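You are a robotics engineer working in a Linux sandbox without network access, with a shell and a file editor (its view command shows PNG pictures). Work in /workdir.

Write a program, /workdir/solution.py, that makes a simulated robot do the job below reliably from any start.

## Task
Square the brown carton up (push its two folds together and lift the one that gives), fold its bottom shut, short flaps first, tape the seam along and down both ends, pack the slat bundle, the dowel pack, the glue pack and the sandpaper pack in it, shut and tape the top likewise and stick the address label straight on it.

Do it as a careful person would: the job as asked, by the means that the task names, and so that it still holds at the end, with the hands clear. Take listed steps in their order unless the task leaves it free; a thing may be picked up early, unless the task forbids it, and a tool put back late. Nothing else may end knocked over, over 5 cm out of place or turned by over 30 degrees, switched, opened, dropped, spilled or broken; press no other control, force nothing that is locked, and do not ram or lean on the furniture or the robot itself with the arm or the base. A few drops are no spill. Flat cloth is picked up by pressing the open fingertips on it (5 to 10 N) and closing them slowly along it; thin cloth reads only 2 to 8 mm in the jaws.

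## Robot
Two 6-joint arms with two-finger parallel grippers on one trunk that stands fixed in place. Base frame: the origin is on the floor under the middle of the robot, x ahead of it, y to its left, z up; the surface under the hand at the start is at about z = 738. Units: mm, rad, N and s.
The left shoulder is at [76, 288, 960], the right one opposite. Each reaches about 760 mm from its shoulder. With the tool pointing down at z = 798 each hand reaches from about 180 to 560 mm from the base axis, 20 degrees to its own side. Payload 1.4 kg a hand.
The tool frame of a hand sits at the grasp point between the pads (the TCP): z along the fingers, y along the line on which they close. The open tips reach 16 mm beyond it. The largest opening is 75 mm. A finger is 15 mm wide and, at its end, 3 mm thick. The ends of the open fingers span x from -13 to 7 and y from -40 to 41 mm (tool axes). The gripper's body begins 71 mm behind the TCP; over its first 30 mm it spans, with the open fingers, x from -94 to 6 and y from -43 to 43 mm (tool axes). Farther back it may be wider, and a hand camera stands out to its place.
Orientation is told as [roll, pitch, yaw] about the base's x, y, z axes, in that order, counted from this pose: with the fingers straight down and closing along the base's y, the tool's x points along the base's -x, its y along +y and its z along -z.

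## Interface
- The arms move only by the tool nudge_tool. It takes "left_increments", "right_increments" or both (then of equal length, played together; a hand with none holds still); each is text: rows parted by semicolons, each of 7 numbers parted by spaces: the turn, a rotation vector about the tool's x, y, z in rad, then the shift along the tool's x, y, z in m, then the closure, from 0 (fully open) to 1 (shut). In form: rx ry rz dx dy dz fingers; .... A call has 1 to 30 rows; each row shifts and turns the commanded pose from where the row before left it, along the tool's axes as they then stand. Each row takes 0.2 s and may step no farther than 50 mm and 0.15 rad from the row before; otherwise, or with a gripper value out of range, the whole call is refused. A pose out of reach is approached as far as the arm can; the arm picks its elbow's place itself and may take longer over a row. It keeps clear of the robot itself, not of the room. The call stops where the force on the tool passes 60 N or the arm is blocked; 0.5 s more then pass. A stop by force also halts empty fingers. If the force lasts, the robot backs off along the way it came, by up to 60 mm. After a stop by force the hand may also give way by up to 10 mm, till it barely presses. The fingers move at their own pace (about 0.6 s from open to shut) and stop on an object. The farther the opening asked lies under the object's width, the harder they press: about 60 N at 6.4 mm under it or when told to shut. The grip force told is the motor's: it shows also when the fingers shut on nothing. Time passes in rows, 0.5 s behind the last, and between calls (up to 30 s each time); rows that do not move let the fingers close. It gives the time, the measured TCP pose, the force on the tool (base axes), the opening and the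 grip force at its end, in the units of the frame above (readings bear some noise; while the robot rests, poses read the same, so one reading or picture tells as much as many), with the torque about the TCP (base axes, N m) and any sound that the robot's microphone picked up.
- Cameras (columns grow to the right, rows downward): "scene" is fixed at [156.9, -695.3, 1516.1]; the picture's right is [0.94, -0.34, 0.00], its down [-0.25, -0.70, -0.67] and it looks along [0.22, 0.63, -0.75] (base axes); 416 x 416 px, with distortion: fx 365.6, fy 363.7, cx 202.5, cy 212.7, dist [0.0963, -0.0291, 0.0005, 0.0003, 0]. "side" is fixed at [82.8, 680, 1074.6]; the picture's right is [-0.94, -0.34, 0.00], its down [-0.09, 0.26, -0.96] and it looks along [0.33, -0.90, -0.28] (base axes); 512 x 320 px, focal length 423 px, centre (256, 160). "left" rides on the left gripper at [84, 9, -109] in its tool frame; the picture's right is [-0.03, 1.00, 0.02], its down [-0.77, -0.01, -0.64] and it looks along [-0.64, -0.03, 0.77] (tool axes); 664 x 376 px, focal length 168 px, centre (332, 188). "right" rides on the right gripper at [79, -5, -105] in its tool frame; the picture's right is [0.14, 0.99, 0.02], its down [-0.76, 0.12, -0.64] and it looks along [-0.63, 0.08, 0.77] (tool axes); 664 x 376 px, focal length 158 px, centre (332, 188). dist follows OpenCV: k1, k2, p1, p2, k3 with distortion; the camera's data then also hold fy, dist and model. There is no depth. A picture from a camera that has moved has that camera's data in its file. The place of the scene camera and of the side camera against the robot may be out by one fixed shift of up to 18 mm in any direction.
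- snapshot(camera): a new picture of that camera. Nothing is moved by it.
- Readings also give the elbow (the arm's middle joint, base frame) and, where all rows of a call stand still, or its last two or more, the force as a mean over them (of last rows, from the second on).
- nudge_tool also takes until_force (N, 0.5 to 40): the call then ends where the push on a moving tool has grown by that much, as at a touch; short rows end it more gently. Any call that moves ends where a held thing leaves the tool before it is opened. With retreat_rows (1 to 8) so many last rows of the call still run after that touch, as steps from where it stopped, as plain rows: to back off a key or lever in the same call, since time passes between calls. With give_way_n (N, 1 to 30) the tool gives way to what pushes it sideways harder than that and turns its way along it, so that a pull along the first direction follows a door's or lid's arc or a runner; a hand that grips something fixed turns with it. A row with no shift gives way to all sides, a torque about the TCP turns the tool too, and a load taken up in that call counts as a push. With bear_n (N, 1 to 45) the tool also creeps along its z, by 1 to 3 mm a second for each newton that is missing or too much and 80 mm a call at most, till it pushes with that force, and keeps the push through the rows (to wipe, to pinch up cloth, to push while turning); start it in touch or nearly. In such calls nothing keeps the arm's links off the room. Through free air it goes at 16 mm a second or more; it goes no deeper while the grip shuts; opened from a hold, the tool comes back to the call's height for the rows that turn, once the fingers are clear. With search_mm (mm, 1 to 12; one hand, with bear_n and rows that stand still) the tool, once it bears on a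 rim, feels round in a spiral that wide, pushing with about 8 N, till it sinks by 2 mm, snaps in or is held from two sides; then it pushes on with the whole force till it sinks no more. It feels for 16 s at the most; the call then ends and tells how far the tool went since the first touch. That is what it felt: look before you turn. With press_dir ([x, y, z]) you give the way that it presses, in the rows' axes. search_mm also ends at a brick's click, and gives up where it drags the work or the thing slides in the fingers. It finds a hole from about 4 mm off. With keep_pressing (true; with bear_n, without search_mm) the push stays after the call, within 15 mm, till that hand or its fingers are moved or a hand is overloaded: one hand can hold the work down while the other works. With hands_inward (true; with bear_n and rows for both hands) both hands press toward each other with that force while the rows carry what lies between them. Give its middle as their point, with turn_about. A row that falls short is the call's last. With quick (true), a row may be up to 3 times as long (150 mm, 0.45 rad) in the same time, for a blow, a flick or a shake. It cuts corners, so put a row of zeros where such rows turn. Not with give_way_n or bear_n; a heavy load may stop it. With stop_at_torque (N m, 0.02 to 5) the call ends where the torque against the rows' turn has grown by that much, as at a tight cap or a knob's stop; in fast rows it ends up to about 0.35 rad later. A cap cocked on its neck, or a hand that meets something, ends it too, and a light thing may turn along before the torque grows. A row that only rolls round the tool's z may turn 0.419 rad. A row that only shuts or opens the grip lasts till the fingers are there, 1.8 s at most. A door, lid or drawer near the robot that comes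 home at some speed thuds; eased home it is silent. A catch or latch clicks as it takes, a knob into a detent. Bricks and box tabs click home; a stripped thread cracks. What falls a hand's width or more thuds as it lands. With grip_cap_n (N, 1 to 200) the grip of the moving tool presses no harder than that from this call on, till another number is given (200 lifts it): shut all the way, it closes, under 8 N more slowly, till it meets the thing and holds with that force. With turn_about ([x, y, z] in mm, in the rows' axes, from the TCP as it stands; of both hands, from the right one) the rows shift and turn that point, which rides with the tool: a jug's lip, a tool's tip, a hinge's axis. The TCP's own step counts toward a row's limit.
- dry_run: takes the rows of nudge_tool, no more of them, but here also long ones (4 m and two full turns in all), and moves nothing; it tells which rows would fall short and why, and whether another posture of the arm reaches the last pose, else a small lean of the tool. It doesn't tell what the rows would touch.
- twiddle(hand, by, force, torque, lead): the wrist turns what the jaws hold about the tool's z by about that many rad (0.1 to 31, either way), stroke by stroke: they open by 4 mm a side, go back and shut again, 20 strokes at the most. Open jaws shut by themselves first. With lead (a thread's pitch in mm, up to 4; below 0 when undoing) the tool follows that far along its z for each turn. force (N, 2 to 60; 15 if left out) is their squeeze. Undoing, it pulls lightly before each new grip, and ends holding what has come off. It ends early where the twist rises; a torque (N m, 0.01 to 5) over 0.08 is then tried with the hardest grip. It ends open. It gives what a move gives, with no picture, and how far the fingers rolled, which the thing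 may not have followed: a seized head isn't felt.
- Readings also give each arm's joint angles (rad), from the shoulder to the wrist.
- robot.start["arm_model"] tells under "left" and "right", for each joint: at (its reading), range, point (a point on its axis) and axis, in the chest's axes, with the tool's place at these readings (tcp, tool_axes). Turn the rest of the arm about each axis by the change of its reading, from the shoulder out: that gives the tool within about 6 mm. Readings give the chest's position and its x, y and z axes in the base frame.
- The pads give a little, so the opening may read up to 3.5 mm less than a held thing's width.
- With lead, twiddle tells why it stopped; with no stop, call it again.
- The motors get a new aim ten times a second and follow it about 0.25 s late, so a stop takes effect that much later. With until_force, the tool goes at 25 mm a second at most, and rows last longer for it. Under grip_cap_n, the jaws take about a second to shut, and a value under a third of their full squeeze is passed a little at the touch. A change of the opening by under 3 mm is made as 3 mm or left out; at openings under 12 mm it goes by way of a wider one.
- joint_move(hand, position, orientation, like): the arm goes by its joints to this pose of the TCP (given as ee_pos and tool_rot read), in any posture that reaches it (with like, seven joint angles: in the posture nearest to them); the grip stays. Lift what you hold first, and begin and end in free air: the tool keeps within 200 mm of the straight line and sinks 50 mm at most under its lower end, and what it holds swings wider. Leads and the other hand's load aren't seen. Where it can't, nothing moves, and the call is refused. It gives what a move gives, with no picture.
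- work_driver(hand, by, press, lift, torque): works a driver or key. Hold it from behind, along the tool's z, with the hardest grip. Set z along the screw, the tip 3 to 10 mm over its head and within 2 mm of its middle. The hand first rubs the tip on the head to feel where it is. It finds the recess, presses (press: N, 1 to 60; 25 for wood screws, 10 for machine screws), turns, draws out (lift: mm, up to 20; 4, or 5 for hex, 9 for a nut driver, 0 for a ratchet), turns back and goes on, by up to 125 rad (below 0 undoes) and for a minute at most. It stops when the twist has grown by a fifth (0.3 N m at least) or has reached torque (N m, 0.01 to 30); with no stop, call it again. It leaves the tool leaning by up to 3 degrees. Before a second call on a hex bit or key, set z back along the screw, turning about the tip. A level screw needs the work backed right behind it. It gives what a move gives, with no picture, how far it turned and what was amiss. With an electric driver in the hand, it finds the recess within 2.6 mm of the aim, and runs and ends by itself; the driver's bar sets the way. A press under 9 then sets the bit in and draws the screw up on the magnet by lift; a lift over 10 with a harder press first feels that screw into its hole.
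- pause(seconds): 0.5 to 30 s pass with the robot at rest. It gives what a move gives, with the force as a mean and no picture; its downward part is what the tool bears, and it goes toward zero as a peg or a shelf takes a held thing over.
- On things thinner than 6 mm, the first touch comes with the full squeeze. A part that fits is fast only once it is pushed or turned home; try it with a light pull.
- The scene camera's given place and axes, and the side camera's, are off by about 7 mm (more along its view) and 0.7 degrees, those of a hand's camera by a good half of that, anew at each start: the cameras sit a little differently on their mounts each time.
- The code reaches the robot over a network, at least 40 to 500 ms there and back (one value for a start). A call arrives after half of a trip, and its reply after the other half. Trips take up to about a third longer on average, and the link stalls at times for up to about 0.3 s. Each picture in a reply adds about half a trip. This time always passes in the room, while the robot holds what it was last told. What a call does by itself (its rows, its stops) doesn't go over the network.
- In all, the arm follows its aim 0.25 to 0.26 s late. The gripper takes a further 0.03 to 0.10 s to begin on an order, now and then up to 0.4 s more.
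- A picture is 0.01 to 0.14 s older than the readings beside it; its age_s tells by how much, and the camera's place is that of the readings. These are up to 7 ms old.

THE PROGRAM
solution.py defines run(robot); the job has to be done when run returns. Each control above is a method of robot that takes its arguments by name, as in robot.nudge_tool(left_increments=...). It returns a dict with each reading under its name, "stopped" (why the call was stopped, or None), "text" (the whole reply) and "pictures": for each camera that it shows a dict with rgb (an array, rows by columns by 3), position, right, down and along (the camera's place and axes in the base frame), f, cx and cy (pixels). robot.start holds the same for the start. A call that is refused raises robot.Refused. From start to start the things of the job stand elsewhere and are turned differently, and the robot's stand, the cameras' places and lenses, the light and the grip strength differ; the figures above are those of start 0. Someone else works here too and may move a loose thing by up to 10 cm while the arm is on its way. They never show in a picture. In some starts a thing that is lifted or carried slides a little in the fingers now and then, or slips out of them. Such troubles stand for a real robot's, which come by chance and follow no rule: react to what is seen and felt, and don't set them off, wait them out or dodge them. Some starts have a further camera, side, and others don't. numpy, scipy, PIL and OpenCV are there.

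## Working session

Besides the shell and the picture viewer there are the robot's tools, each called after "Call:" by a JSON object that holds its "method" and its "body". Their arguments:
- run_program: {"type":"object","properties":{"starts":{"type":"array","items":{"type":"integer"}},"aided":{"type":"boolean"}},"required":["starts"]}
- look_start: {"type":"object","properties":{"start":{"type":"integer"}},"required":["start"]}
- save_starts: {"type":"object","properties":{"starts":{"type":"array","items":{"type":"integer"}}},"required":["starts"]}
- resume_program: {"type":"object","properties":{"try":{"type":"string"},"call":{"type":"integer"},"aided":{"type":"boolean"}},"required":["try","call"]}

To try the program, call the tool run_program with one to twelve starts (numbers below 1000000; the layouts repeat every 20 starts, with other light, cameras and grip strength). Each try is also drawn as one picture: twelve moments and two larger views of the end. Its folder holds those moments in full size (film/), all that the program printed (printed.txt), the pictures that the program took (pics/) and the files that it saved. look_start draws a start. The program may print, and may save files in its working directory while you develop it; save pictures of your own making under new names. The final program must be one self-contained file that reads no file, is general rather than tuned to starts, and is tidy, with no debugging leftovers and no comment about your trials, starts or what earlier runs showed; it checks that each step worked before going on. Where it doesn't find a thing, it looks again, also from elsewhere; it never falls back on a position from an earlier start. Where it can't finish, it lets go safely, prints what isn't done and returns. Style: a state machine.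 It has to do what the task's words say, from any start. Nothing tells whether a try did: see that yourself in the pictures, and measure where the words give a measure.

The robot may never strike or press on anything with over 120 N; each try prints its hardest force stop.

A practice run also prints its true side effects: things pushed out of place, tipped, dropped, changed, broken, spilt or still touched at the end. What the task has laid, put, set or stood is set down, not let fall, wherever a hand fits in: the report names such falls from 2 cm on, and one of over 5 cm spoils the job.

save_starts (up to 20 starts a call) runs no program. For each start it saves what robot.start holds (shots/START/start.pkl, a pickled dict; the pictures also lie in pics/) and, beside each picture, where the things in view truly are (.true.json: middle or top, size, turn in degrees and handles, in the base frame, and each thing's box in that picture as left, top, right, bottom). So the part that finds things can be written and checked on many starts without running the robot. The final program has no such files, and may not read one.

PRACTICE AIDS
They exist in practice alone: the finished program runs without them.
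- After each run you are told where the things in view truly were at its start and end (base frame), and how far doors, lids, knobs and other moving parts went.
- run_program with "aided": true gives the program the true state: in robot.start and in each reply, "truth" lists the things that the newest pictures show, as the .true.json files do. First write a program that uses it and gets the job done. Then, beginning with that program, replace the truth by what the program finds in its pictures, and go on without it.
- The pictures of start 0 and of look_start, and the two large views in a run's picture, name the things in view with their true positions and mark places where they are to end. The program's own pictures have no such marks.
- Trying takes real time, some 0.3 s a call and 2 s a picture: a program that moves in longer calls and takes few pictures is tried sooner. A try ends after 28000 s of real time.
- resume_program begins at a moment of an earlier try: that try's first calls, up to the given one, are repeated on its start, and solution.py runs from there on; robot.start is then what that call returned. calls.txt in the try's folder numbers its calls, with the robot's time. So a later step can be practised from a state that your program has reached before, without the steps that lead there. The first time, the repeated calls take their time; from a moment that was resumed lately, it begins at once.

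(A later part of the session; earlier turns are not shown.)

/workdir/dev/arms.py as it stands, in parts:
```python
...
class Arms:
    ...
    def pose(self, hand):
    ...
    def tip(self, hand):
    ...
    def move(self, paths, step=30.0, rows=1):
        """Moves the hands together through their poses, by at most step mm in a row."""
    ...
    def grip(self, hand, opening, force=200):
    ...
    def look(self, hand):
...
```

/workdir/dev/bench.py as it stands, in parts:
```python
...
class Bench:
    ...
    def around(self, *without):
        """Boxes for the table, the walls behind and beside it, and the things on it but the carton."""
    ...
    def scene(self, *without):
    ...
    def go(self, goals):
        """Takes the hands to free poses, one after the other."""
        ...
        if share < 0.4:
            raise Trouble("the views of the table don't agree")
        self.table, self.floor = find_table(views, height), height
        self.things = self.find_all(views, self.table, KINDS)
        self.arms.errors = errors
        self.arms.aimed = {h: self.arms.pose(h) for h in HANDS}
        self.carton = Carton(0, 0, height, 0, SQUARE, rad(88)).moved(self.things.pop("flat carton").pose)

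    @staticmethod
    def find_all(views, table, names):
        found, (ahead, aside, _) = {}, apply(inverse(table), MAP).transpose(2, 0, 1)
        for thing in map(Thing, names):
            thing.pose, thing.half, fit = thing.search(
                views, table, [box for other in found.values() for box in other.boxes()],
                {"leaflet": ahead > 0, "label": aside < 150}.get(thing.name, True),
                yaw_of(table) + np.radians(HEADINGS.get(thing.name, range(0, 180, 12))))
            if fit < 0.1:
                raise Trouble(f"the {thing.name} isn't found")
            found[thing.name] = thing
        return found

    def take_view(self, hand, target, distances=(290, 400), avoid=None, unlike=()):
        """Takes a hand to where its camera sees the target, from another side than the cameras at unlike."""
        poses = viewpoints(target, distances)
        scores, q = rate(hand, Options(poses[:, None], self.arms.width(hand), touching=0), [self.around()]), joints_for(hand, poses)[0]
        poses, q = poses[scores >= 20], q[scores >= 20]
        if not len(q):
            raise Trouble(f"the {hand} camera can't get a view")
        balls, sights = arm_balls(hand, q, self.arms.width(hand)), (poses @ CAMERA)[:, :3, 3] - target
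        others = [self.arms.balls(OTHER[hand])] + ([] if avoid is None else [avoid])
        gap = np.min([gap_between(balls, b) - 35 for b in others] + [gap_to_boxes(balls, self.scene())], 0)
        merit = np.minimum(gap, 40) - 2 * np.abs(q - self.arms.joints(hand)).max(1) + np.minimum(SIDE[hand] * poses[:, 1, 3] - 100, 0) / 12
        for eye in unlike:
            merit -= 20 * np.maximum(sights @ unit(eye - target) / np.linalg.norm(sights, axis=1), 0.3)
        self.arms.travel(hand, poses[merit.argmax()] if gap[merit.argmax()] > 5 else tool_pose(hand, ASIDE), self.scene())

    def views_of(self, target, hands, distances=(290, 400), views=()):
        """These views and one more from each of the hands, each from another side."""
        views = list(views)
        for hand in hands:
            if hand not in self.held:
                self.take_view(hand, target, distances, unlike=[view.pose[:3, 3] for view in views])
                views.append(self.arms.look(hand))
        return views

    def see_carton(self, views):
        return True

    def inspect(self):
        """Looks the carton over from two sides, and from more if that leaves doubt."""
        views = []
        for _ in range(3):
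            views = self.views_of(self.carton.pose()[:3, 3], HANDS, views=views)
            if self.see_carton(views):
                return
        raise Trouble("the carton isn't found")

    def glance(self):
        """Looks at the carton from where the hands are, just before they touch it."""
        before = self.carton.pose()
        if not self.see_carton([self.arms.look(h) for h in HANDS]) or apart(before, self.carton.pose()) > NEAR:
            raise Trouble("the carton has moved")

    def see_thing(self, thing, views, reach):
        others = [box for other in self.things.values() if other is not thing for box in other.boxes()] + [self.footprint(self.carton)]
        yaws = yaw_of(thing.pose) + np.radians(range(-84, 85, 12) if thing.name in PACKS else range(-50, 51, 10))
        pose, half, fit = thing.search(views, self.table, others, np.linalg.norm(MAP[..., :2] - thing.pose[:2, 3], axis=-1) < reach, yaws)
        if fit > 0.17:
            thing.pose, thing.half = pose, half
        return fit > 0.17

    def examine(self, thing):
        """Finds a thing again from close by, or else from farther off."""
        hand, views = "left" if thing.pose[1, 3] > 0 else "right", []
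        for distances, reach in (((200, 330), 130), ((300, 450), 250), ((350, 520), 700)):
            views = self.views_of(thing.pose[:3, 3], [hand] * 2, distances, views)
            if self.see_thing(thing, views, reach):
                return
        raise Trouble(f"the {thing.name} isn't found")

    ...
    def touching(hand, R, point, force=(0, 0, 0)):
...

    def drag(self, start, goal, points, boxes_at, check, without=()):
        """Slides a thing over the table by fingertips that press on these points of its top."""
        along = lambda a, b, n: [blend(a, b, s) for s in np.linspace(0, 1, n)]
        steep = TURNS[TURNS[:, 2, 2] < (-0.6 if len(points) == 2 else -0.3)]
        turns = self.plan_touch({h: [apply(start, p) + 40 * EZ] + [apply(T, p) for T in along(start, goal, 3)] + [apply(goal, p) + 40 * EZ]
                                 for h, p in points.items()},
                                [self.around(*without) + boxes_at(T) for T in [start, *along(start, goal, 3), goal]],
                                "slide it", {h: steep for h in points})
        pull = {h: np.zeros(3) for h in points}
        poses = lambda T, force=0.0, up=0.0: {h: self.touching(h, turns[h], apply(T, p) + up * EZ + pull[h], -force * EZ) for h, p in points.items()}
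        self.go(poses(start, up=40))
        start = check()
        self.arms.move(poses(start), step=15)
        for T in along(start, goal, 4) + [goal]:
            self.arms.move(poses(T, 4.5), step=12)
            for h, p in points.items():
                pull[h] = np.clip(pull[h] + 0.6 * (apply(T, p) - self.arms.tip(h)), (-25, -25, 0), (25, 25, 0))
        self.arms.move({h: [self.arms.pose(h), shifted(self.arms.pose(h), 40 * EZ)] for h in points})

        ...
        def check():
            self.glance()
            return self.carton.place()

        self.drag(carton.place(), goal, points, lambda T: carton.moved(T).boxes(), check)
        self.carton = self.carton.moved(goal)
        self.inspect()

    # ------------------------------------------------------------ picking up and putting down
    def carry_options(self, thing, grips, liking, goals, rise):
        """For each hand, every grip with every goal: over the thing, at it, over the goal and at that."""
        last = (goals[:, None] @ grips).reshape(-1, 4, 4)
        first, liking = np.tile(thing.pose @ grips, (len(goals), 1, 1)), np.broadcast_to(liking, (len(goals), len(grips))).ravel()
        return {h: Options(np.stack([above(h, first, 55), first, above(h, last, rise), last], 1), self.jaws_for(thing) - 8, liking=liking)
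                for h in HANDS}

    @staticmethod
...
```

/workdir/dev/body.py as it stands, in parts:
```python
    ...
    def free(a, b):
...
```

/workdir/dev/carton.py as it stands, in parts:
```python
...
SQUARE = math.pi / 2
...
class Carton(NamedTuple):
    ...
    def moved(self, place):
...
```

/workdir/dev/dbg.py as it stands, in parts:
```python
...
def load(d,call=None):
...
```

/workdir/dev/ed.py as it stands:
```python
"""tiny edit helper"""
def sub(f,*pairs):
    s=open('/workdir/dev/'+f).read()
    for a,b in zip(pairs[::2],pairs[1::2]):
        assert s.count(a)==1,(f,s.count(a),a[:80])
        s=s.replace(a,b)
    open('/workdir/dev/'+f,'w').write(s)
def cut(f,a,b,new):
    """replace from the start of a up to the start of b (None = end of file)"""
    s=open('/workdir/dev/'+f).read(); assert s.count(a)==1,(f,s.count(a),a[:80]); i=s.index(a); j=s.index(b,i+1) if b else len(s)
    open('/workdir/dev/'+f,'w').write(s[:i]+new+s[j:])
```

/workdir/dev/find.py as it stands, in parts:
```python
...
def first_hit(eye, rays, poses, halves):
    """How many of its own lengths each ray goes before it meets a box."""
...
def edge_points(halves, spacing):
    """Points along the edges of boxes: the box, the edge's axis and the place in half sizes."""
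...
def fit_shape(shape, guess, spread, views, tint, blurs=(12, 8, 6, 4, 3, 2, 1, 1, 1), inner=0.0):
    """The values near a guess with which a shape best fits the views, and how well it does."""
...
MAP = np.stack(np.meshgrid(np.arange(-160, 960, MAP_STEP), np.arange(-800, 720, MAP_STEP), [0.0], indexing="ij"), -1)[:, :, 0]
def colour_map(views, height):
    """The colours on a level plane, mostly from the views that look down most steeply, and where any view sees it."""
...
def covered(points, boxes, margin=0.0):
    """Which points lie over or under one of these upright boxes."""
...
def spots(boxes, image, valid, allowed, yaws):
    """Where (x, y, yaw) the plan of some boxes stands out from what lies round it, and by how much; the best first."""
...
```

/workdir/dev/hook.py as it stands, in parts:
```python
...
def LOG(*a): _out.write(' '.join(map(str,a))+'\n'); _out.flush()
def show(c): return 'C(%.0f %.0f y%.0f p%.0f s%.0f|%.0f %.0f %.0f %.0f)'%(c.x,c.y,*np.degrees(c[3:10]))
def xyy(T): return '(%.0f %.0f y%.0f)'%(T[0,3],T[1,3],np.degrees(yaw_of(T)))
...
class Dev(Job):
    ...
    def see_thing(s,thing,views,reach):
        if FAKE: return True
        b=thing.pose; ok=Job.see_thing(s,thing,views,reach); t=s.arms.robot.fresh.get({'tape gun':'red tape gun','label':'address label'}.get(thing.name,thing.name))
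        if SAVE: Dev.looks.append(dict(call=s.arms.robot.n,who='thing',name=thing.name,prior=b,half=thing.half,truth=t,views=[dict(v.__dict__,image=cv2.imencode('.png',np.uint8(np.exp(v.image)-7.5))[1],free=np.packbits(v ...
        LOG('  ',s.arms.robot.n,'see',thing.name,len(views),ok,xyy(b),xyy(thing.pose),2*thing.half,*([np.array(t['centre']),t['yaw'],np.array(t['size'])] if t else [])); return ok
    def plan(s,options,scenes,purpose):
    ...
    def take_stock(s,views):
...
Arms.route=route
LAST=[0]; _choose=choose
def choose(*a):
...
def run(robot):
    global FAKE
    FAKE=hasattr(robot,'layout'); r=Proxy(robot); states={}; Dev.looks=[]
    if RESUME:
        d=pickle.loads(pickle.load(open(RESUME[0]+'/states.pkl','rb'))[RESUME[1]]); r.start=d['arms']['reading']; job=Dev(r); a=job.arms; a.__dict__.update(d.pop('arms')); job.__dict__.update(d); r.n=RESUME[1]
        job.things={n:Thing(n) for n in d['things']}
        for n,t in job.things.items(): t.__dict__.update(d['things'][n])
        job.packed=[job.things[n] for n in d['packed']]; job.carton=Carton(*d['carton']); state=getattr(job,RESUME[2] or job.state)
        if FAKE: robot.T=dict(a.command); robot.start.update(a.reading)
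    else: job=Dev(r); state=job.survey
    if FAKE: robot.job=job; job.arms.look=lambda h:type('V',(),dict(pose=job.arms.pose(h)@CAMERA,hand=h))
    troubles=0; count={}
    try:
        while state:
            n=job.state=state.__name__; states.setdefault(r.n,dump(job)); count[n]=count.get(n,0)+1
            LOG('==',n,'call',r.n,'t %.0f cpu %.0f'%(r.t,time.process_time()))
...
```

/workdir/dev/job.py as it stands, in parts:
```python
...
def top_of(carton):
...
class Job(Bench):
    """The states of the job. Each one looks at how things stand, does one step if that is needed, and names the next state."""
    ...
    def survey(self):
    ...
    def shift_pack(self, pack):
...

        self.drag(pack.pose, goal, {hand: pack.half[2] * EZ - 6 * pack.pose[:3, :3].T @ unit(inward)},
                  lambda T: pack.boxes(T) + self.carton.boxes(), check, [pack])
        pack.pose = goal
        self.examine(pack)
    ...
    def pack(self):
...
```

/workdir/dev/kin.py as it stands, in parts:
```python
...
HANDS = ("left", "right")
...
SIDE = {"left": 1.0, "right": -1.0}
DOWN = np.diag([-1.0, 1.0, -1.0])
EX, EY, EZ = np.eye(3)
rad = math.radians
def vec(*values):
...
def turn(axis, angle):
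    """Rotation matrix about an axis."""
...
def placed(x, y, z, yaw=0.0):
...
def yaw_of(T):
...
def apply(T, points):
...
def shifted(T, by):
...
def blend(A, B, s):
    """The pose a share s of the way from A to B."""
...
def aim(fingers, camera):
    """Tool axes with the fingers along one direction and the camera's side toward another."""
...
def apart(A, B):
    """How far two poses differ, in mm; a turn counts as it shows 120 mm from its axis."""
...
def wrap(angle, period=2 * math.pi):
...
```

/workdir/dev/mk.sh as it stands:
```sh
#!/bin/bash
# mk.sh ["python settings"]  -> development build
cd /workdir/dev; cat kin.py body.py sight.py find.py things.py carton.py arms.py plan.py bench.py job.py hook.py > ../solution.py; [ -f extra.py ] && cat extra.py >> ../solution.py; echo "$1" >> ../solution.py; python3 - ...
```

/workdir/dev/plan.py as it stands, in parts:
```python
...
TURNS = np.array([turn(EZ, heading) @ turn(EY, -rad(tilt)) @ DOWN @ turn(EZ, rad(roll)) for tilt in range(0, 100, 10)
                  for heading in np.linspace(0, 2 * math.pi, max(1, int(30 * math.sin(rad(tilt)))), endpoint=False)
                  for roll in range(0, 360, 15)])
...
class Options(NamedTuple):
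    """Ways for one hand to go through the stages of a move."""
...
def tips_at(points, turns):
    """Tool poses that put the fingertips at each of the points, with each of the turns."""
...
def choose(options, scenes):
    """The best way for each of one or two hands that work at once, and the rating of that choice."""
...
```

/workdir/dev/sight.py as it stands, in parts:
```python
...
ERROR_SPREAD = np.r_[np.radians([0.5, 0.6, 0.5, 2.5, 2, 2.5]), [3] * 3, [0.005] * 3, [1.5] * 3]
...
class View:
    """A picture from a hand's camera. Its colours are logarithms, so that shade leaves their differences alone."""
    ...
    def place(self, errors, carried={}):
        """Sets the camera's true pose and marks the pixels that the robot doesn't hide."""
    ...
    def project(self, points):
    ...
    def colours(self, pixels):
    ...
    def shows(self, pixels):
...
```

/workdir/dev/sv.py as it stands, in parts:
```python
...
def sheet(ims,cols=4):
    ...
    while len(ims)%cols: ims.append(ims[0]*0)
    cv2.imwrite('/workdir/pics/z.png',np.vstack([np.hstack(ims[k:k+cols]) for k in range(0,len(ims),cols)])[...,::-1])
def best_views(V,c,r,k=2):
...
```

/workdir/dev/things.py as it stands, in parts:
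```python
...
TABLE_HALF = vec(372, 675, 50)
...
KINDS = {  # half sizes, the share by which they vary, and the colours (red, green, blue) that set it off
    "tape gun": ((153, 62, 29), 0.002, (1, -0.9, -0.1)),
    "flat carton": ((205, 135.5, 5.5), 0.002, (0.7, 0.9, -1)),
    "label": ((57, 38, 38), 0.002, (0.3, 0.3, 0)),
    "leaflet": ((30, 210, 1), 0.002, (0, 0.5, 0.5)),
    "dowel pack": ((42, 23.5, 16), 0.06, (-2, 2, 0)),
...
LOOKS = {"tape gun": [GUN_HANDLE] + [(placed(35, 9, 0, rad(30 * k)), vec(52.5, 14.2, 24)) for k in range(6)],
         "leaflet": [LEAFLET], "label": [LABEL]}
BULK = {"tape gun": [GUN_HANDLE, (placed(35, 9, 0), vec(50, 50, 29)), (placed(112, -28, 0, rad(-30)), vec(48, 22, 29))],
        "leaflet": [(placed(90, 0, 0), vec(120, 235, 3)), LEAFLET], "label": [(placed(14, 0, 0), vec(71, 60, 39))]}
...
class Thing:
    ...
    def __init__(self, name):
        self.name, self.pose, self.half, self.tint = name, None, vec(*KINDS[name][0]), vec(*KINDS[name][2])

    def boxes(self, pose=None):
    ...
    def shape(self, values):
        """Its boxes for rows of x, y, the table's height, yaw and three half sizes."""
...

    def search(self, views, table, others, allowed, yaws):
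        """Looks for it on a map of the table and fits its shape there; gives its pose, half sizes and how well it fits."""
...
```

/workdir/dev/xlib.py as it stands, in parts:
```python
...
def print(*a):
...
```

```bash
cd /workdir/dev; sed -i "s/FAKE=hasattr(robot,'layout')/FAKE=type(robot).__name__=='Fake'/" hook.py; ./mk.sh "STOP=('ready_gun',0); TROUBLES=3"; cat sv.py | head -20; cat > /tmp/a.py <<'E'
import sys; sys.path.insert(0,'/workdir/dev')
from dbg import *
import glob
j=load(0,13); j.arms.errors={h:0*ERROR_SPREAD for h in HANDS}; j.floor=740.
vs=[]
for d in pickle.load(open(glob.glob('/workdir/runs/04[89]_start0/survey.pkl')[-1],'rb'))[0]:
    v=View.__new__(View); v.__dict__.update(d); 
    if 'image' not in d: v.image=np.log(np.float32(d['rgb'])+8)
    vs.append(v)
t=time.time(); Job.take_stock(j,vs); print(time.time()-t,j.floor,show(j.carton)); t=time.time(); print(Job.see_thing(j,j.things['dowel pack'],vs[:1],130),time.time()-t)
E
python3 /tmp/a.py
```

```text
"""survey data loader"""
import pickle,sys,time,glob,os
DEBUG=lambda *a:None
exec(''.join(open('/workdir/dev/%s.py'%n).read() for n in('kin','body','sight','find','things') ))
np.set_printoptions(precision=1,suppress=True,linewidth=200)
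def load(i):
    D,tr=pickle.load(open(glob.glob('/workdir/runs/04[89]_start%d/survey.pkl'%i)[0],'rb')); V=[]
    for d in D: v=View.__new__(View); v.__dict__.update(d); v.image=np.log(np.float32(v.rgb)+8); v.joints={h:q-JOINT_FLEX*weight_torques(MIDDLE_POSTURE) for h,q in v.joints.items()}; V.append(v)
    import json
    for f in glob.glob('/workdir/shots/%d/pics/*.true.json'%i):
        for t in json.load(open(f))['things']: tr.setdefault(t['name'],t)
    return V,tr
def crop(v,c,r,sets=(),n=330):
    """view v re-centred on c; sets = [(poses,halves,colour)]"""
    c=np.asarray(c,float); eye=v.pose[:3,3]; R=aim(c-eye,EZ); g=np.linspace(-r,r,n); X,Y=np.meshgrid(g,g); px=v.project(c+X[...,None]*R[:,1]-Y[...,None]*R[:,0])
    im=np.ascontiguousarray(np.uint8(255*(np.clip(np.exp(v.colours(px))-8,0,255)/255*(.5+.5*v.shows(px))[...,None])**.8))
    for poses,halves,col in sets:
        b,_,u=edge_points(halves,r/25); P=np.einsum('nab,nb->na',poses[b,:3,:3],halves[b]*u)+poses[b,:3,3]; P=P[first_hit(eye,P-eye,poses,halves)>.998]
        d=(P-eye)@R; d=d[d[:,2]>1]; d=d[:,:2]/d[:,2:]*np.linalg.norm(c-eye)/r*(n-1)/2
        for a,bb in d:Traceback (most recent call last):
  File "/tmp/a.py", line 4, in <module>
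    j=load(0,13); j.arms.errors={h:0*ERROR_SPREAD for h in HANDS}; j.floor=740.
  File "/workdir/dev/dbg.py", line 10, in load
    st=pickle.load(open(d+'/states.pkl','rb')); d=pickle.loads(st[call or max(st)]); robot=fake.Fake(lay); r=Proxy(robot)
                                                               ~~^^^^^^^^^^^^^^^^^
KeyError: 13
```

```bash
cd /workdir/dev; sed -i 's/j=load(0,13);/j=load(0);/' /tmp/a.py; python3 /tmp/a.py
```

```text
22.67213773727417 733.0728691129814 C(314 -216 y-95 p90 s88|0 0 0 0)
False 0.388749361038208
```

Call:
{"method": "run_program", "body": {"starts": [0], "aided": true}}

```text
start 0: the program ran to its end; ended at 167 s after 82 calls; force stops 0; side effects: none; picture: runs/051_start0/film.png
truly, at the start (base frame, mm): brown carton middle [326.0, -129.0, 740.0], turned -94.0 degrees; slat bundle middle [342.0, 55.0, 750.0], turned -11.0 degrees; brown carton inside top [281.0, -125.0, 827.0], turned -94.0 degrees; dowel pack middle [316.0, 240.0, 754.0], turned -93.0 degrees; glue pack middle [571.0, -87.0, 755.0], turned 47.0 degrees; sandpaper pack middle [569.0, 123.0, 750.0], turned 93.0 degrees; address label middle [509.0, -488.0, 814.0], turned -94.0 degrees; brown carton back wall middle [313.0, -298.0, 750.0], turned to 178.0 degrees (shut 90.0, open 0.0); brown carton back top flap middle [407.0, -305.0, 750.0], turned to 0.0 degrees (shut 90.0, open 0.0); brown carton right wall middle [310.0, -333.0, 743.0], turned to 2.0 degrees (shut 90.0, open 0.0); brown carton right top flap middle [400.0, -340.0, 743.0], turned to -0.0 degrees (shut 90.0, open 0.0); brown carton back bottom flap middle [219.0, -291.0, 750.0], turned to 0.0 degrees (shut 90.0, open 0.0); brown carton left wall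 middle [328.0, -94.0, 747.0], turned to 2.0 degrees (shut 90.0, open 0.0); brown carton right bottom flap middle [221.0, -326.0, 743.0], turned to -0.0 degrees (shut 90.0, open 0.0); brown carton front top flap middle [419.0, -136.0, 740.0], turned to 0.0 degrees (shut 90.0, open 0.0); brown carton left bottom flap middle [239.0, -87.0, 747.0], turned to 0.0 degrees (shut 90.0, open 0.0)
truly, at the end (base frame, mm): brown carton middle [326.0, -129.0, 740.0], turned -94.0 degrees; slat bundle middle [342.0, 55.0, 750.0], turned -11.0 degrees; brown carton inside top [281.0, -125.0, 827.0], turned -94.0 degrees; dowel pack middle [324.0, 399.0, 754.0], turned 0.0 degrees; glue pack middle [571.0, -87.0, 755.0], turned 47.0 degrees; sandpaper pack middle [569.0, 123.0, 750.0], turned 93.0 degrees; address label middle [509.0, -488.0, 814.0], turned -94.0 degrees; brown carton left top flap middle [418.0, -100.0, 747.0], turned to 0.0 degrees (shut 90.0, open 0.0); brown carton left bottom flap middle [239.0, -87.0, 747.0], turned to 0.0 degrees (shut 90.0, open 0.0); brown carton front top flap middle [419.0, -136.0, 740.0], turned to 0.0 degrees (shut 90.0, open 0.0); brown carton left wall middle [328.0, -94.0, 747.0], turned to 2.0 degrees (shut 90.0, open 0.0); brown carton front bottom flap middle [232.0, -122.0, 740.0], turned to 0.0 degrees (shut 90.0, open 0.0); carton leaflet middle [756.0, -196.0, 871.0], turned -94.0 degrees; brown carton back top flap middle [407.0, -305.0, 750.0], turned to 0.0 degrees (shut 90.0, open 0.0); brown carton right top flap middle [400.0, -340.0, 743.0], turned to -0.0 degrees (shut 90.0, open 0.0); brown carton back wall middle [313.0, -298.0, 750.0], turned to 178.0 degrees (shut 90.0, open 0.0)
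truly, parts that move: brown carton back wall turns from 90 (shut) to 0 (open) degrees: 178 at the start, 178 to 178 on the way, 178 at the end; brown carton back top flap turns from 90 (shut) to 0 (open) degrees: 0 at the start, 0 to 0 on the way, 0 at the end; brown carton right wall turns from 90 (shut) to 0 (open) degrees: 2 at the start, 2 to 2 on the way, 2 at the end; brown carton right top flap turns from 90 (shut) to 0 (open) degrees: -0 at the start, -0 to -0 on the way, -0 at the end; brown carton back bottom flap turns from 90 (shut) to 0 (open) degrees: 0 at the start, 0 to 0 on the way, 0 at the end; brown carton left wall turns from 90 (shut) to 0 (open) degrees: 2 at the start, 2 to 2 on the way, 2 at the end; brown carton right bottom flap turns from 90 (shut) to 0 (open) degrees: -0 at the start, -0 to -0 on the way, -0 at the end; brown carton front top flap turns from 90 (shut) to 0 (open) degrees: 0 at the start, 0 to 0 on the way, 0 at the end
```

```bash
cd /workdir; cut -c1-170 runs/051_start0/out.txt
```

```text
== survey call 0 t 0 cpu 0
== choose_places call 32 t 45 cpu 25
   floor 735.8 C(318 -217 y-94 p90 s88|0 0 0 0) flat(380 0 y-90) work(370 0 y-65)
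== clear_space call 32 t 45 cpu 25
   32 plan move the dowel pack 59 l az0 tilt0 cam[1 10 0]
   35 see dowel pack 1 True (314 241 y87) (318 236 y88) [84 50 32] [316 240 754] -93.0 [84 47 32]
   44 see dowel pack 1 True (325 400 y180) (326 400 y180) [85 49 32] [324 399 754] 0.0 [84 47 32]
== clear_space call 44 t 91 cpu 26
   44 plan move the glue pack 45 r az47 tilt30 cam[-6 -6 -5]
   47 see glue pack 1 True (571 -87 y47) (692 -57 y87) [106 39 34] [571 -87 755] 47.0 [109 40 34]
   51 see glue pack 2 True (571 -87 y47) (570 -84 y47) [105 37 33] [571 -87 755] 47.0 [109 40 34]
TROUBLE 51 clear_space the glue pack has moved 45 ['shift_pack', 'pick', 'check_on']
     peek 52 C(320 -214 y-94 p90 s88|0 0 0 0)  [328 399 60] [554 -98 108]
   58 inspect C(319 -213 y-94 p90 s88|-0 0 0 0) [] 
== clear_space call 58 t 119 cpu 28
   58 plan move the glue pack 45 r az47 tilt30 cam[-6 -6 -5]
   62 see glue pack 1 True (570 -84 y47) (686 -135 y86) [107 36 33] [571 -87 755] 47.0 [109 40 34]
   66 see glue pack 2 True (570 -84 y47) (569 -84 y47) [106 36 33] [571 -87 755] 47.0 [109 40 34]
TROUBLE 66 clear_space the glue pack has moved 45 ['shift_pack', 'pick', 'check_on']
     peek 67 C(320 -214 y-94 p90 s88|-0 0 0 0)  [279 16 99] [551 -95 109]
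   73 inspect C(319 -213 y-94 p90 s88|-0 0 0 0) [] 
== clear_space call 73 t 148 cpu 30
   73 plan move the glue pack 45 r az47 tilt30 cam[-6 -6 -5]
   77 see glue pack 1 True (569 -84 y47) (691 -52 y85) [107 35 33] [571 -87 755] 47.0 [109 40 34]
   81 see glue pack 2 True (569 -84 y47) (569 -85 y47) [107 36 34] [571 -87 755] 47.0 [109 40 34]
TROUBLE 81 clear_space the glue pack has moved 45 ['shift_pack', 'pick', 'check_on']
     peek 82 C(320 -214 y-94 p90 s88|-0 0 0 0)  [279 21 97] [552 -96 109]
```

```bash
cd /workdir/dev; cat > lk.py <<'E'
"""looks loader: L=looks('051_start0'); views(l); crop(); sheet()"""
from dbg import *
import glob
def looks(run): return pickle.load(open('/workdir/runs/%s/looks.pkl'%run,'rb'))
def views(l):
    out=[]
    for d in l['views']:
        v=View.__new__(View); v.__dict__.update(d); v.image=np.log(np.float32(cv2.imdecode(d['image'],1))+8); v.free=np.unpackbits(d['free']).reshape(v.image.shape[:2]); out.append(v)
    return out
def stack(boxes): return np.array([b[0] for b in boxes]),np.array([b[1] for b in boxes])
def crop(v,c,r,sets=(),n=330,text=''):
    c=np.asarray(c,float); eye=v.pose[:3,3]; R=aim(c-eye,EZ); g=np.linspace(-r,r,n); X,Y=np.meshgrid(g,g); px=v.project(c+X[...,None]*R[:,1]-Y[...,None]*R[:,0])
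    im=np.ascontiguousarray(np.uint8(255*(np.clip(np.exp(v.colours(px))-8,0,255)/255*(.5+.5*v.shows(px))[...,None])**.8))
    for boxes,col in sets:
        poses,halves=stack(boxes)
        b,_,u=edge_points(halves,r/20); P=np.einsum('nab,nb->na',poses[b,:3,:3],halves[b]*u)+poses[b,:3,3]; P=P[first_hit(eye,P-eye,poses,halves)>.998]
        d=(P-eye)@R; d=d[d[:,2]>1]; d=d[:,:2]/d[:,2:]*np.linalg.norm(c-eye)/r*(n-1)/2
        for a,bb in d[np.abs(d).max(1)<n/2-1]: im[int(n/2-a),int(n/2+bb)]=col
    cv2.putText(im,text,(3,14),0,.45,(255,255,0),1); return im
def raw(v,w=500): return cv2.resize(np.uint8((np.exp(v.image)-7.9)*(.6+.4*v.free[...,None])),(w,w*376//664),interpolation=cv2.INTER_AREA)
def sheet(ims,cols=4):
    ims=list(ims); ims+=[0*ims[0]]*(-len(ims)%cols); cv2.imwrite('/workdir/pics/z.png',np.vstack([np.hstack(ims[i:i+cols]) for i in range(0,len(ims),cols)])[...,::-1])
E
cat > /tmp/a.py <<'E'
import sys; sys.path.insert(0,'/workdir/dev')
from lk import *
L=looks('051_start0'); sheet([raw(v,450) for l in L[:5] for v in views(l)][:6],3)
E
python3 /tmp/a.py
```

```text
(no output)
```

View /workdir/pics/z.png

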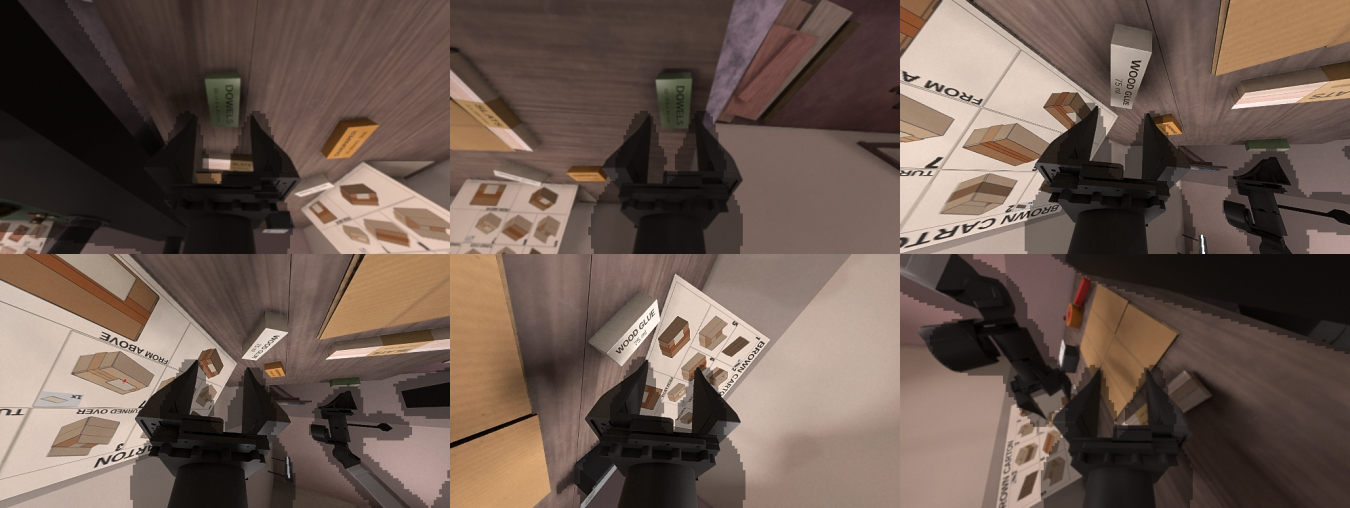

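```bash
cd /workdir/dev; python3 - <<'E'
from ed import *
cut('things.py','    def search(self',None,'''    def fit(self, views, height, x, y, yaw):
        """Fits its shape near a place; gives its pose, half sizes and how well it fits."""
        size = self.half.max()
        spread = np.r_[6 + size / 12, 6 + size / 12, 1, 0.03 + 10 / size, KINDS[self.name][1] * self.half / (1 if len(views) > 1 else 3)]
        values, fit = fit_shape(self.shape, np.r_[x, y, height, yaw, self.half], spread, views, self.tint)
        return placed(*values[:2], height + values[6], values[3]), values[4:], fit

    def search(self, views, table, others, allowed, yaws):
        """Looks for it on a map of the table and fits its shape where it may be."""
        height = table[2, 3] + TABLE_HALF[2]
        colours, seen = colour_map(views, height + self.half[2] * (2 if self.name == "label" else 1.3))
        valid = seen & covered(MAP, [(table, TABLE_HALF)], -4) & ~covered(MAP, others, 8)
        plan = {"tape gun": LOOKS["tape gun"], "leaflet": BULK["leaflet"][:1]}.get(self.name, [(np.eye(4), self.half)])
        found = []
        for *place, contrast in itertools.islice(spots(plan, colours @ self.tint, valid, allowed, yaws), 5):
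            pose, _, fit = self.fit(views, height, *place)
            if not covered(pose[:3, 3], others):
                found.append((fit * contrast, *pose[:2, 3], yaw_of(pose)))
        return self.fit(views, height, *max(found)[1:]) if found else (None, self.half, 0.0)
''')
cut('bench.py','        pose, half, fit = thing.search(views, self.table','    def examine','''        pose, half, fit = thing.fit(views, self.floor, *thing.pose[:2, 3], yaw_of(thing.pose))
        if fit < 0.7 * thing.clarity:
            pose, half, fit = thing.search(views, self.table, others, np.linalg.norm(MAP[..., :2] - thing.pose[:2, 3], axis=-1) < reach, yaws)
        LOG("     fit %.2f of %.2f" % (fit, thing.clarity))
        if fit > 0.55 * thing.clarity:
            thing.pose, thing.half = pose, half
        return fit > 0.55 * thing.clarity

''')
sub('bench.py','thing.pose, thing.half, fit = thing.search(','thing.pose, thing.half, thing.clarity = thing.search(','if fit < 0.1:','if thing.clarity < 0.1:')
sub('things.py','''        self.name, self.pose, self.half, self.tint = name, None, vec(*KINDS[name][0]), vec(*KINDS[name][2])
''','''        self.name, self.half, self.tint = name, vec(*KINDS[name][0]), vec(*KINDS[name][2])
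        self.pose, self.clarity = None, 0.0
''')
sub('hook.py','''        LOG('  ',s.arms.robot.n,'see',thing.name,len(views),ok,xyy(b),xyy(thing.pose),2*thing.half,*([np.array(t['centre']),t['yaw'],np.array(t['size'])] if t else [])); return ok''',
'''        LOG('  ',s.arms.robot.n,'see',thing.name[:5],len(views),ok,xyy(thing.pose),'d%.0f'%apart(b,thing.pose),*(['err',np.r_[thing.pose[:2,3]-t['centre'][:2],np.degrees(wrap(yaw_of(thing.pose)-rad(t['yaw']),SQUARE))]] if t else []),NOTE.pop()); return ok''',
'LAST=[0];','NOTE=[]; LAST=[0];')
sub('bench.py','LOG("     fit %.2f of %.2f" %','NOTE.append("fit %.2f/%.2f" %')
E
./mk.sh "STOP=('ready_gun',0); TROUBLES=3"; sed -i 's/vs\[:1\]/vs[2:4]/' /tmp/a.py; cat > /tmp/a.py <<'E'
import sys; sys.path.insert(0,'/workdir/dev')
from lk import *
L=looks('051_start0'); j=load('051_start0',44); t=j.things['glue pack']; t.clarity=.9; print(Job.see_thing(j,t,views(L[2]),130),xyy(t.pose),NOTE)
E
python3 /tmp/a.py
```

```text
False (571 -87 y47) ['fit 0.38/0.90']
```

Call:
{"method": "run_program", "body": {"starts": [0], "aided": true}}

```text
start 0: the program ran to its end; ended at 351 s after 209 calls; force stops 0; side effects: none; picture: runs/052_start0/film.png
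truly, at the start (base frame, mm): brown carton middle [326.0, -129.0, 740.0], turned -94.0 degrees; slat bundle middle [342.0, 55.0, 750.0], turned -11.0 degrees; brown carton inside top [281.0, -125.0, 827.0], turned -94.0 degrees; dowel pack middle [316.0, 240.0, 754.0], turned -93.0 degrees; glue pack middle [571.0, -87.0, 755.0], turned 47.0 degrees; sandpaper pack middle [569.0, 123.0, 750.0], turned 93.0 degrees; address label middle [509.0, -488.0, 814.0], turned -94.0 degrees; brown carton back wall middle [313.0, -298.0, 750.0], turned to 178.0 degrees (shut 90.0, open 0.0); brown carton back top flap middle [407.0, -305.0, 750.0], turned to 0.0 degrees (shut 90.0, open 0.0); brown carton right wall middle [310.0, -333.0, 743.0], turned to 2.0 degrees (shut 90.0, open 0.0); brown carton right top flap middle [400.0, -340.0, 743.0], turned to -0.0 degrees (shut 90.0, open 0.0); brown carton back bottom flap middle [219.0, -291.0, 750.0], turned to 0.0 degrees (shut 90.0, open 0.0); brown carton left wall middle [328.0, -94.0, 747.0], turned to 2.0 degrees (shut 90.0, open 0.0); brown carton right bottom flap middle [221.0, -326.0, 743.0], turned to -0.0 degrees (shut 90.0, open 0.0); brown carton front top flap middle [419.0, -136.0, 740.0], turned to 0.0 degrees (shut 90.0, open 0.0); brown carton left bottom flap middle [239.0, -87.0, 747.0], turned to 0.0 degrees (shut 90.0, open 0.0)
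truly, at the end (base frame, mm): brown carton middle [354.0, 48.0, 740.0], turned -85.0 degrees; slat bundle middle [348.0, 190.0, 750.0], turned 5.0 degrees; brown carton inside top [309.0, 44.0, 827.0], turned -85.0 degrees; dowel pack middle [300.0, 399.0, 754.0], turned 180.0 degrees; glue pack middle [352.0, -423.0, 755.0], turned -150.0 degrees; sandpaper pack middle [569.0, 123.0, 750.0], turned 93.0 degrees; address label middle [509.0, -488.0, 814.0], turned -94.0 degrees; brown carton back bottom flap middle [275.0, -130.0, 750.0], turned to 0.0 degrees (shut 90.0, open 0.0); brown carton right bottom flap middle [282.0, -164.0, 743.0], turned to 0.0 degrees (shut 90.0, open 0.0); brown carton back wall middle [369.0, -121.0, 750.0], turned to 178.0 degrees (shut 90.0, open 0.0); brown carton right wall middle [372.0, -157.0, 743.0], turned to 2.0 degrees (shut 90.0, open 0.0); brown carton left wall middle [351.0, 83.0, 747.0], turned to 2.0 degrees (shut 90.0, open 0.0); brown carton left top flap middle [440.0, 91.0, 747.0], turned to 0.3 degrees (shut 90.0, open 0.0); brown carton left bottom flap middle [261.0, 75.0, 747.0], turned to 0.0 degrees (shut 90.0, open 0.0); brown carton front top flap middle [447.0, 56.0, 740.0], turned to 0.0 degrees (shut 90.0, open 0.0); brown carton front bottom flap middle [260.0, 40.0, 740.0], turned to 0.0 degrees (shut 90.0, open 0.0)
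truly, parts that move: brown carton back wall turns from 90 (shut) to 0 (open) degrees: 178 at the start, 178 to 178 on the way, 178 at the end; brown carton back top flap turns from 90 (shut) to 0 (open) degrees: 0 at the start, 0 to 0.4 on the way, 0.3 at the end; brown carton right wall turns from 90 (shut) to 0 (open) degrees: 2 at the start, 2 to 2 on the way, 2 at the end; brown carton right top flap turns from 90 (shut) to 0 (open) degrees: -0 at the start, -0.1 to -0 on the way, 0 at the end; brown carton back bottom flap turns from 90 (shut) to 0 (open) degrees: 0 at the start, 0 to 0 on the way, 0 at the end; brown carton left wall turns from 90 (shut) to 0 (open) degrees: 2 at the start, 2 to 2 on the way, 2 at the end; brown carton right bottom flap turns from 90 (shut) to 0 (open) degrees: -0 at the start, -0 to -0 on the way, 0 at the end; brown carton front top flap turns from 90 (shut) to 0 (open) degrees: 0 at the start, 0 to 0.1 on the way, 0 at the end
```

```bash
cd /workdir; cut -c1-170 runs/052_start0/out.txt | tail -n +8
```

```text
== clear_space call 45 t 97 cpu 27
   45 plan move the glue pack 45 r az47 tilt30 cam[-6 -6 -5]
   48 see glue  1 True (570 -90 y47) d6 err [-1 -3 -0] fit 0.51/0.35
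   57 see glue  1 True (547 -299 y-89) d4 err [-4 1 1] fit 0.53/0.35
== clear_space call 57 t 122 cpu 27
== lay_out call 57 t 122 cpu 27
   57 plan slide it 27 l az-26 tilt30 cam[-5 8 -4] r az36 tilt20 cam[-6 8 -0]
   63 glance C(319 -213 y-94 p90 s88|-0 0 0 0) [3, 1] 
   74 inspect C(331 -144 y-78 p90 s88|-0 0 0 0) [0] 
== clear_space call 74 t 150 cpu 28
   75 plan move the slat bundle 44 r az0 tilt0 cam[-10 2 0]
   78 see slat  1 True (347 156 y-163) d160 err [-2 6 0] fit 0.42/0.35
   82 see slat  2 True (348 140 y-163) d144 err [-1 -10 0] fit 0.64/0.35
TROUBLE 82 clear_space the slat bundle has moved 44 ['shift_pack', 'pick', 'check_on']
     peek 83 C(331 -144 y-78 p90 s88|-0 0 0 0)  [239 178 118] [345 54 63]
   90 inspect C(331 -144 y-78 p90 s88|-0 0 0 0) [1, 0] 
== clear_space call 90 t 185 cpu 30
   90 plan move the glue pack 57 r az0 tilt0 cam[0 -10 0]
   94 see glue  1 True (551 -297 y-89) d4 err [0 3 1] fit 0.53/0.35
   103 see glue  1 True (354 -424 y-150) d4 err [2 -1 -0] fit 0.50/0.35
== clear_space call 103 t 212 cpu 30
== lay_out call 103 t 212 cpu 30
   103 plan slide it 27 l az0 tilt10 cam[-9 5 -2] r az-36 tilt20 cam[-6 7 -3]
   108 glance C(331 -144 y-78 p90 s88|0 0 0 0) [3, 1] 
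   119 inspect C(345 -87 y-80 p90 s88|0 0 0 0) [] 
== clear_space call 119 t 239 cpu 31
== lay_out call 119 t 239 cpu 31
   119 plan slide it 27 l az0 tilt10 cam[-9 5 -2] r az-36 tilt20 cam[-6 7 -3]
   123 glance C(346 -86 y-80 p90 s88|0 0 0 0) [3, 1] 
   134 inspect C(349 -74 y-81 p90 s88|0 0 0 0) [] 
== clear_space call 134 t 259 cpu 32
== lay_out call 134 t 259 cpu 32
   134 plan slide it 27 l az0 tilt10 cam[-9 5 -2] r az-36 tilt20 cam[-6 7 -3]
   138 glance C(349 -74 y-81 p90 s88|0 0 0 0) [3, 1] 
   149 inspect C(355 -55 y-82 p90 s88|0 0 0 0) [] 
== clear_space call 149 t 278 cpu 32
== lay_out call 149 t 278 cpu 32
   149 plan slide it 27 l az0 tilt10 cam[-9 5 -2] r az-36 tilt20 cam[-6 7 -3]
   153 glance C(355 -54 y-82 p90 s88|0 0 0 0) [3, 1] 
   164 inspect C(358 -47 y-83 p90 s88|0 0 0 0) [] 
== clear_space call 164 t 296 cpu 33
== lay_out call 164 t 296 cpu 33
   164 plan slide it 27 l az0 tilt10 cam[-9 5 -2] r az-36 tilt20 cam[-6 7 -3]
   168 glance C(358 -47 y-83 p90 s88|0 0 0 0) [3] 
   179 inspect C(359 -45 y-84 p90 s88|0 0 0 0) [] 
== clear_space call 179 t 314 cpu 33
== lay_out call 179 t 314 cpu 33
   179 plan slide it 27 l az0 tilt10 cam[-9 5 -2] r az-36 tilt20 cam[-6 7 -3]
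   183 glance C(359 -44 y-84 p90 s88|0 0 0 0) [3, 1] 
   194 inspect C(360 -40 y-85 p90 s88|0 0 0 0) [] 
== clear_space call 194 t 332 cpu 34
== lay_out call 194 t 332 cpu 34
   194 plan slide it 27 l az0 tilt10 cam[-9 5 -2] r az-36 tilt20 cam[-6 7 -3]
   198 glance C(360 -39 y-84 p90 s88|0 0 0 0) [3] 
   209 inspect C(361 -37 y-85 p90 s88|0 0 0 0) [] 
== clear_space call 209 t 350 cpu 34
STOP clear_space
```

```bash
cd /workdir/dev; python3 - <<'E'
from ed import *
cut('bench.py','    def drag(self','    # ------------------------------------------------------------ picking up','''    @staticmethod
    def shove_options(start, goal, contacts, steepness):
        """For fingertips that push a thing along; a contact is a point of its side and the way out from there."""
        stages = [(start, 22, 50), (start, 18, 0), (blend(start, goal, 0.5), 8, 0), (goal, 8, 0), (goal, 22, 50)]
        options = {}
        for h, (point, out) in contacts.items():
            turns = TURNS[(TURNS[:, 2, 2] < -steepness) & ((TURNS[:, :, 2] @ stages[2][0][:3, :3] @ out < 0.01) | (len(contacts) == 1))]
            options[h] = Options(tips_at([apply(T, point + gap * out + up * EZ) for T, gap, up in stages], turns), liking=-10 * turns[:, 2, 2])
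        return options, [stage[0] for stage in stages]

    def shove(self, start, goal, contacts, steepness, force, scene_at, check):
        options, stages = self.shove_options(start, goal, contacts, steepness)
        ways = self.plan(options, [scene_at(T) for T in stages], "push it along")
        poses = lambda T, gap, up=0, force=0.0: {
            h: self.touching(h, options[h].poses[ways[h], 0, :3, :3], apply(T, point + gap * out + up * EZ), -force * T[:3, :3] @ out)
            for h, (point, out) in contacts.items()}
        for hand in contacts:
            self.arms.grip(hand, 0)
        self.go(poses(start, 22, 50))
        start = check()
        steps = [(start, 18, 25), (start, 18), (start, 3), *[(blend(start, goal, s), 3, 0, force) for s in np.linspace(0, 1, 12)]]
        for part in (steps, [(goal, 3), (goal, 18), (goal, 22, 50)]):
            self.arms.move({h: [poses(*step)[h] for step in part] for h in contacts}, step=10)

    def slide_carton(self, goal):
        """Slides the flat carton between two fingertips at its folds, or turns the shut one by its long walls."""
        carton, start = self.carton, self.carton.place()
        if carton.pitch:
            choices = [{h: (vec(-SIDE[h] * 204, ahead, -1), -SIDE[h] * EX) for h in HANDS} for ahead in (0, 35, -35, 70, -70, 100, 115)]
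        else:
            way, height = np.sign(wrap(yaw_of(goal) - carton.yaw)), top_of(carton)[2, 3] - self.floor - 25
            choices = [{h: (s * SIDE[h] * point + height * EZ, s * SIDE[h] * out) for h in HANDS} for s in (1, -1)
                       for point, out in ((vec(-80 * way, 89, 0), EY), (vec(124, 55 * way, 0), EX))]
        scene_at = lambda T: self.around() + carton.moved(T).boxes()

        def rating(contacts):
            options, stages = self.shove_options(start, goal, contacts, 0.7)
            return min(choose(options, [scene_at(T) for T in stages])[0], 20)

        def check():
            self.glance()
            return self.carton.place()

        self.shove(start, goal, max(choices, key=rating), 0.7, 4.0 if carton.pitch else 0.0, scene_at, check)
        self.carton = self.carton.moved(goal)
        self.inspect()

''')
cut('job.py','        self.drag(pack.pose','        pack.pose = goal','''        axis = np.abs(inward @ pack.pose[:3, :2]).argmax()
        out = -np.sign(inward @ pack.pose[:3, axis]) * np.eye(3)[axis]
        self.shove(pack.pose, goal, {hand: (pack.half * out + (pack.half[2] - 16) * EZ, out)}, 0.45, 0.0, lambda T: self.scene(pack), check)
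''')
E
cat > extra.py <<'E'
def exp(s):
    a=s.arms; h='right'; sg=1
    for name,R,op,F in (('vert shut',DOWN,0,4),('vert shut',DOWN,0,12),('vert open',DOWN,40,8),('pitch20',turn(EY,rad(-20))@DOWN,0,6),('roll20',turn(EX,rad(20))@DOWN,0,6)):
        p=apply(s.carton.place(),(0,0,11)); a.grip(h,op); s.go({h:s.touching(h,R,p+40*EZ)}); y=s.carton.y
        a.move({h:[s.touching(h,R,p),s.touching(h,R,p,-F*EZ)]},step=15); t0=a.tip(h)
        a.move({h:s.touching(h,R,p+sg*70*EY,-F*EZ)},step=8); t1=a.tip(h); f=a.reading[h+'_force']
        a.move({h:[a.pose(h),shifted(a.pose(h),40*EZ)]}); s.see_carton([a.look(h)]); LOG(name,F,t1-t0,f,'moved %.0f'%(s.carton.y-y)); sg=-sg
    s.slide_carton(placed(330,-120,s.floor,rad(-100)))
    return s.clear_space
Dev.exp=exp
E
./mk.sh ""; time timeout 550 python3 fake.py| sort -n | grep -v 'lim 0 DONE'
```

```text
3 == stick_label call 511 t 0 cpu 18 lim 1 DONE
5 == fold_long call 385 t 0 cpu 14 lim 0 TROUBLE 385 fold_long there is no room to crease a long flap 6 ['crease', 'plan', 'plan']
14 == pack call 315 t 0 cpu 11 lim 0 TROUBLE 315 pack there is no room to pack the dowel pack -0 ['plan', 'plan']
real	3m2.889s
user	5m38.124s
sys	0m15.443s
```

```bash
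cd /workdir/dev; ./mk.sh "STOP=('ready_gun',0); TROUBLES=3; RESUME=('/workdir/runs/052_start0',209,'exp')"; python3 fake.py 0
```

```text
0 == ready_gun call 368 t 350 cpu 6 lim 0 STOP ready_gun
```

Call:
{"method": "resume_program", "body": {"try": "052_start0", "call": 209, "aided": true}}

```text
start 0: the program ran to its end; ended at 620 s after 156 calls; force stops 0; side effects: carton hangs over the edge; picture: runs/053_start0/film.png
truly, at the start (base frame, mm): brown carton middle [326.0, -129.0, 740.0], turned -94.0 degrees; slat bundle middle [342.0, 55.0, 750.0], turned -11.0 degrees; brown carton inside top [281.0, -125.0, 827.0], turned -94.0 degrees; dowel pack middle [316.0, 240.0, 754.0], turned -93.0 degrees; glue pack middle [571.0, -87.0, 755.0], turned 47.0 degrees; sandpaper pack middle [569.0, 123.0, 750.0], turned 93.0 degrees; address label middle [509.0, -488.0, 814.0], turned -94.0 degrees; brown carton back wall middle [313.0, -298.0, 750.0], turned to 178.0 degrees (shut 90.0, open 0.0); brown carton back top flap middle [407.0, -305.0, 750.0], turned to 0.0 degrees (shut 90.0, open 0.0); brown carton right wall middle [310.0, -333.0, 743.0], turned to 2.0 degrees (shut 90.0, open 0.0); brown carton right top flap middle [400.0, -340.0, 743.0], turned to -0.0 degrees (shut 90.0, open 0.0); brown carton back bottom flap middle [219.0, -291.0, 750.0], turned to 0.0 degrees (shut 90.0, open 0.0); brown carton left wall middle [328.0, -94.0, 747.0], turned to 2.0 degrees (shut 90.0, open 0.0); brown carton right bottom flap middle [221.0, -326.0, 743.0], turned to -0.0 degrees (shut 90.0, open 0.0); brown carton front top flap middle [419.0, -136.0, 740.0], turned to 0.0 degrees (shut 90.0, open 0.0); brown carton left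 bottom flap middle [239.0, -87.0, 747.0], turned to 0.0 degrees (shut 90.0, open 0.0)
truly, at the end (base frame, mm): brown carton middle [364.0, 424.0, 740.0], turned -87.0 degrees; slat bundle middle [119.0, 741.0, 120.0], turned 107.0 degrees; brown carton inside top [319.0, 422.0, 827.0], turned -87.0 degrees; dowel pack middle [342.0, 576.0, 124.0], turned 42.0 degrees; glue pack middle [352.0, -423.0, 755.0], turned -150.0 degrees; sandpaper pack middle [550.0, 302.0, 750.0], turned 91.0 degrees; address label middle [509.0, -488.0, 814.0], turned -94.0 degrees; brown carton back wall middle [372.0, 254.0, 750.0], turned to 178.0 degrees (shut 90.0, open 0.0); brown carton back bottom flap middle [279.0, 250.0, 750.0], turned to 0.3 degrees (shut 90.0, open 0.0); brown carton right wall middle [374.0, 219.0, 743.0], turned to 2.0 degrees (shut 90.0, open 0.0); brown carton right bottom flap middle [284.0, 215.0, 743.0], turned to 0.1 degrees (shut 90.0, open 0.0); brown carton front bottom flap middle [270.0, 419.0, 740.0], turned to 0.1 degrees (shut 90.0, open 0.0); brown carton back top flap middle [466.0, 259.0, 750.0], turned to -0.1 degrees (shut 90.0, open 0.0); brown carton left wall middle [362.0, 459.0, 747.0], turned to 2.0 degrees (shut 90.0, open 0.0); brown carton left bottom flap middle [272.0, 455.0, 747.0], turned to 0.2 degrees (shut 90.0, open 0.0); brown carton front top flap middle [457.0, 429.0, 740.0], turned to 0.1 degrees (shut 90.0, open 0.0)
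truly, parts that move: brown carton back wall turns from 90 (shut) to 0 (open) degrees: 178 at the start, 178 to 178 on the way, 178 at the end; brown carton back top flap turns from 90 (shut) to 0 (open) degrees: 0 at the start, -0.1 to 0.5 on the way, -0.1 at the end; brown carton right wall turns from 90 (shut) to 0 (open) degrees: 2 at the start, 2 to 2 on the way, 2 at the end; brown carton right top flap turns from 90 (shut) to 0 (open) degrees: -0 at the start, -0.1 to -0 on the way, 0 at the end; brown carton back bottom flap turns from 90 (shut) to 0 (open) degrees: 0 at the start, 0 to 0.3 on the way, 0.3 at the end; brown carton left wall turns from 90 (shut) to 0 (open) degrees: 2 at the start, 2 to 2 on the way, 2 at the end; brown carton right bottom flap turns from 90 (shut) to 0 (open) degrees: -0 at the start, -0 to 0.1 on the way, 0.1 at the end; brown carton front top flap turns from 90 (shut) to 0 (open) degrees: 0 at the start, 0 to 0.1 on the way, 0.1 at the end
```

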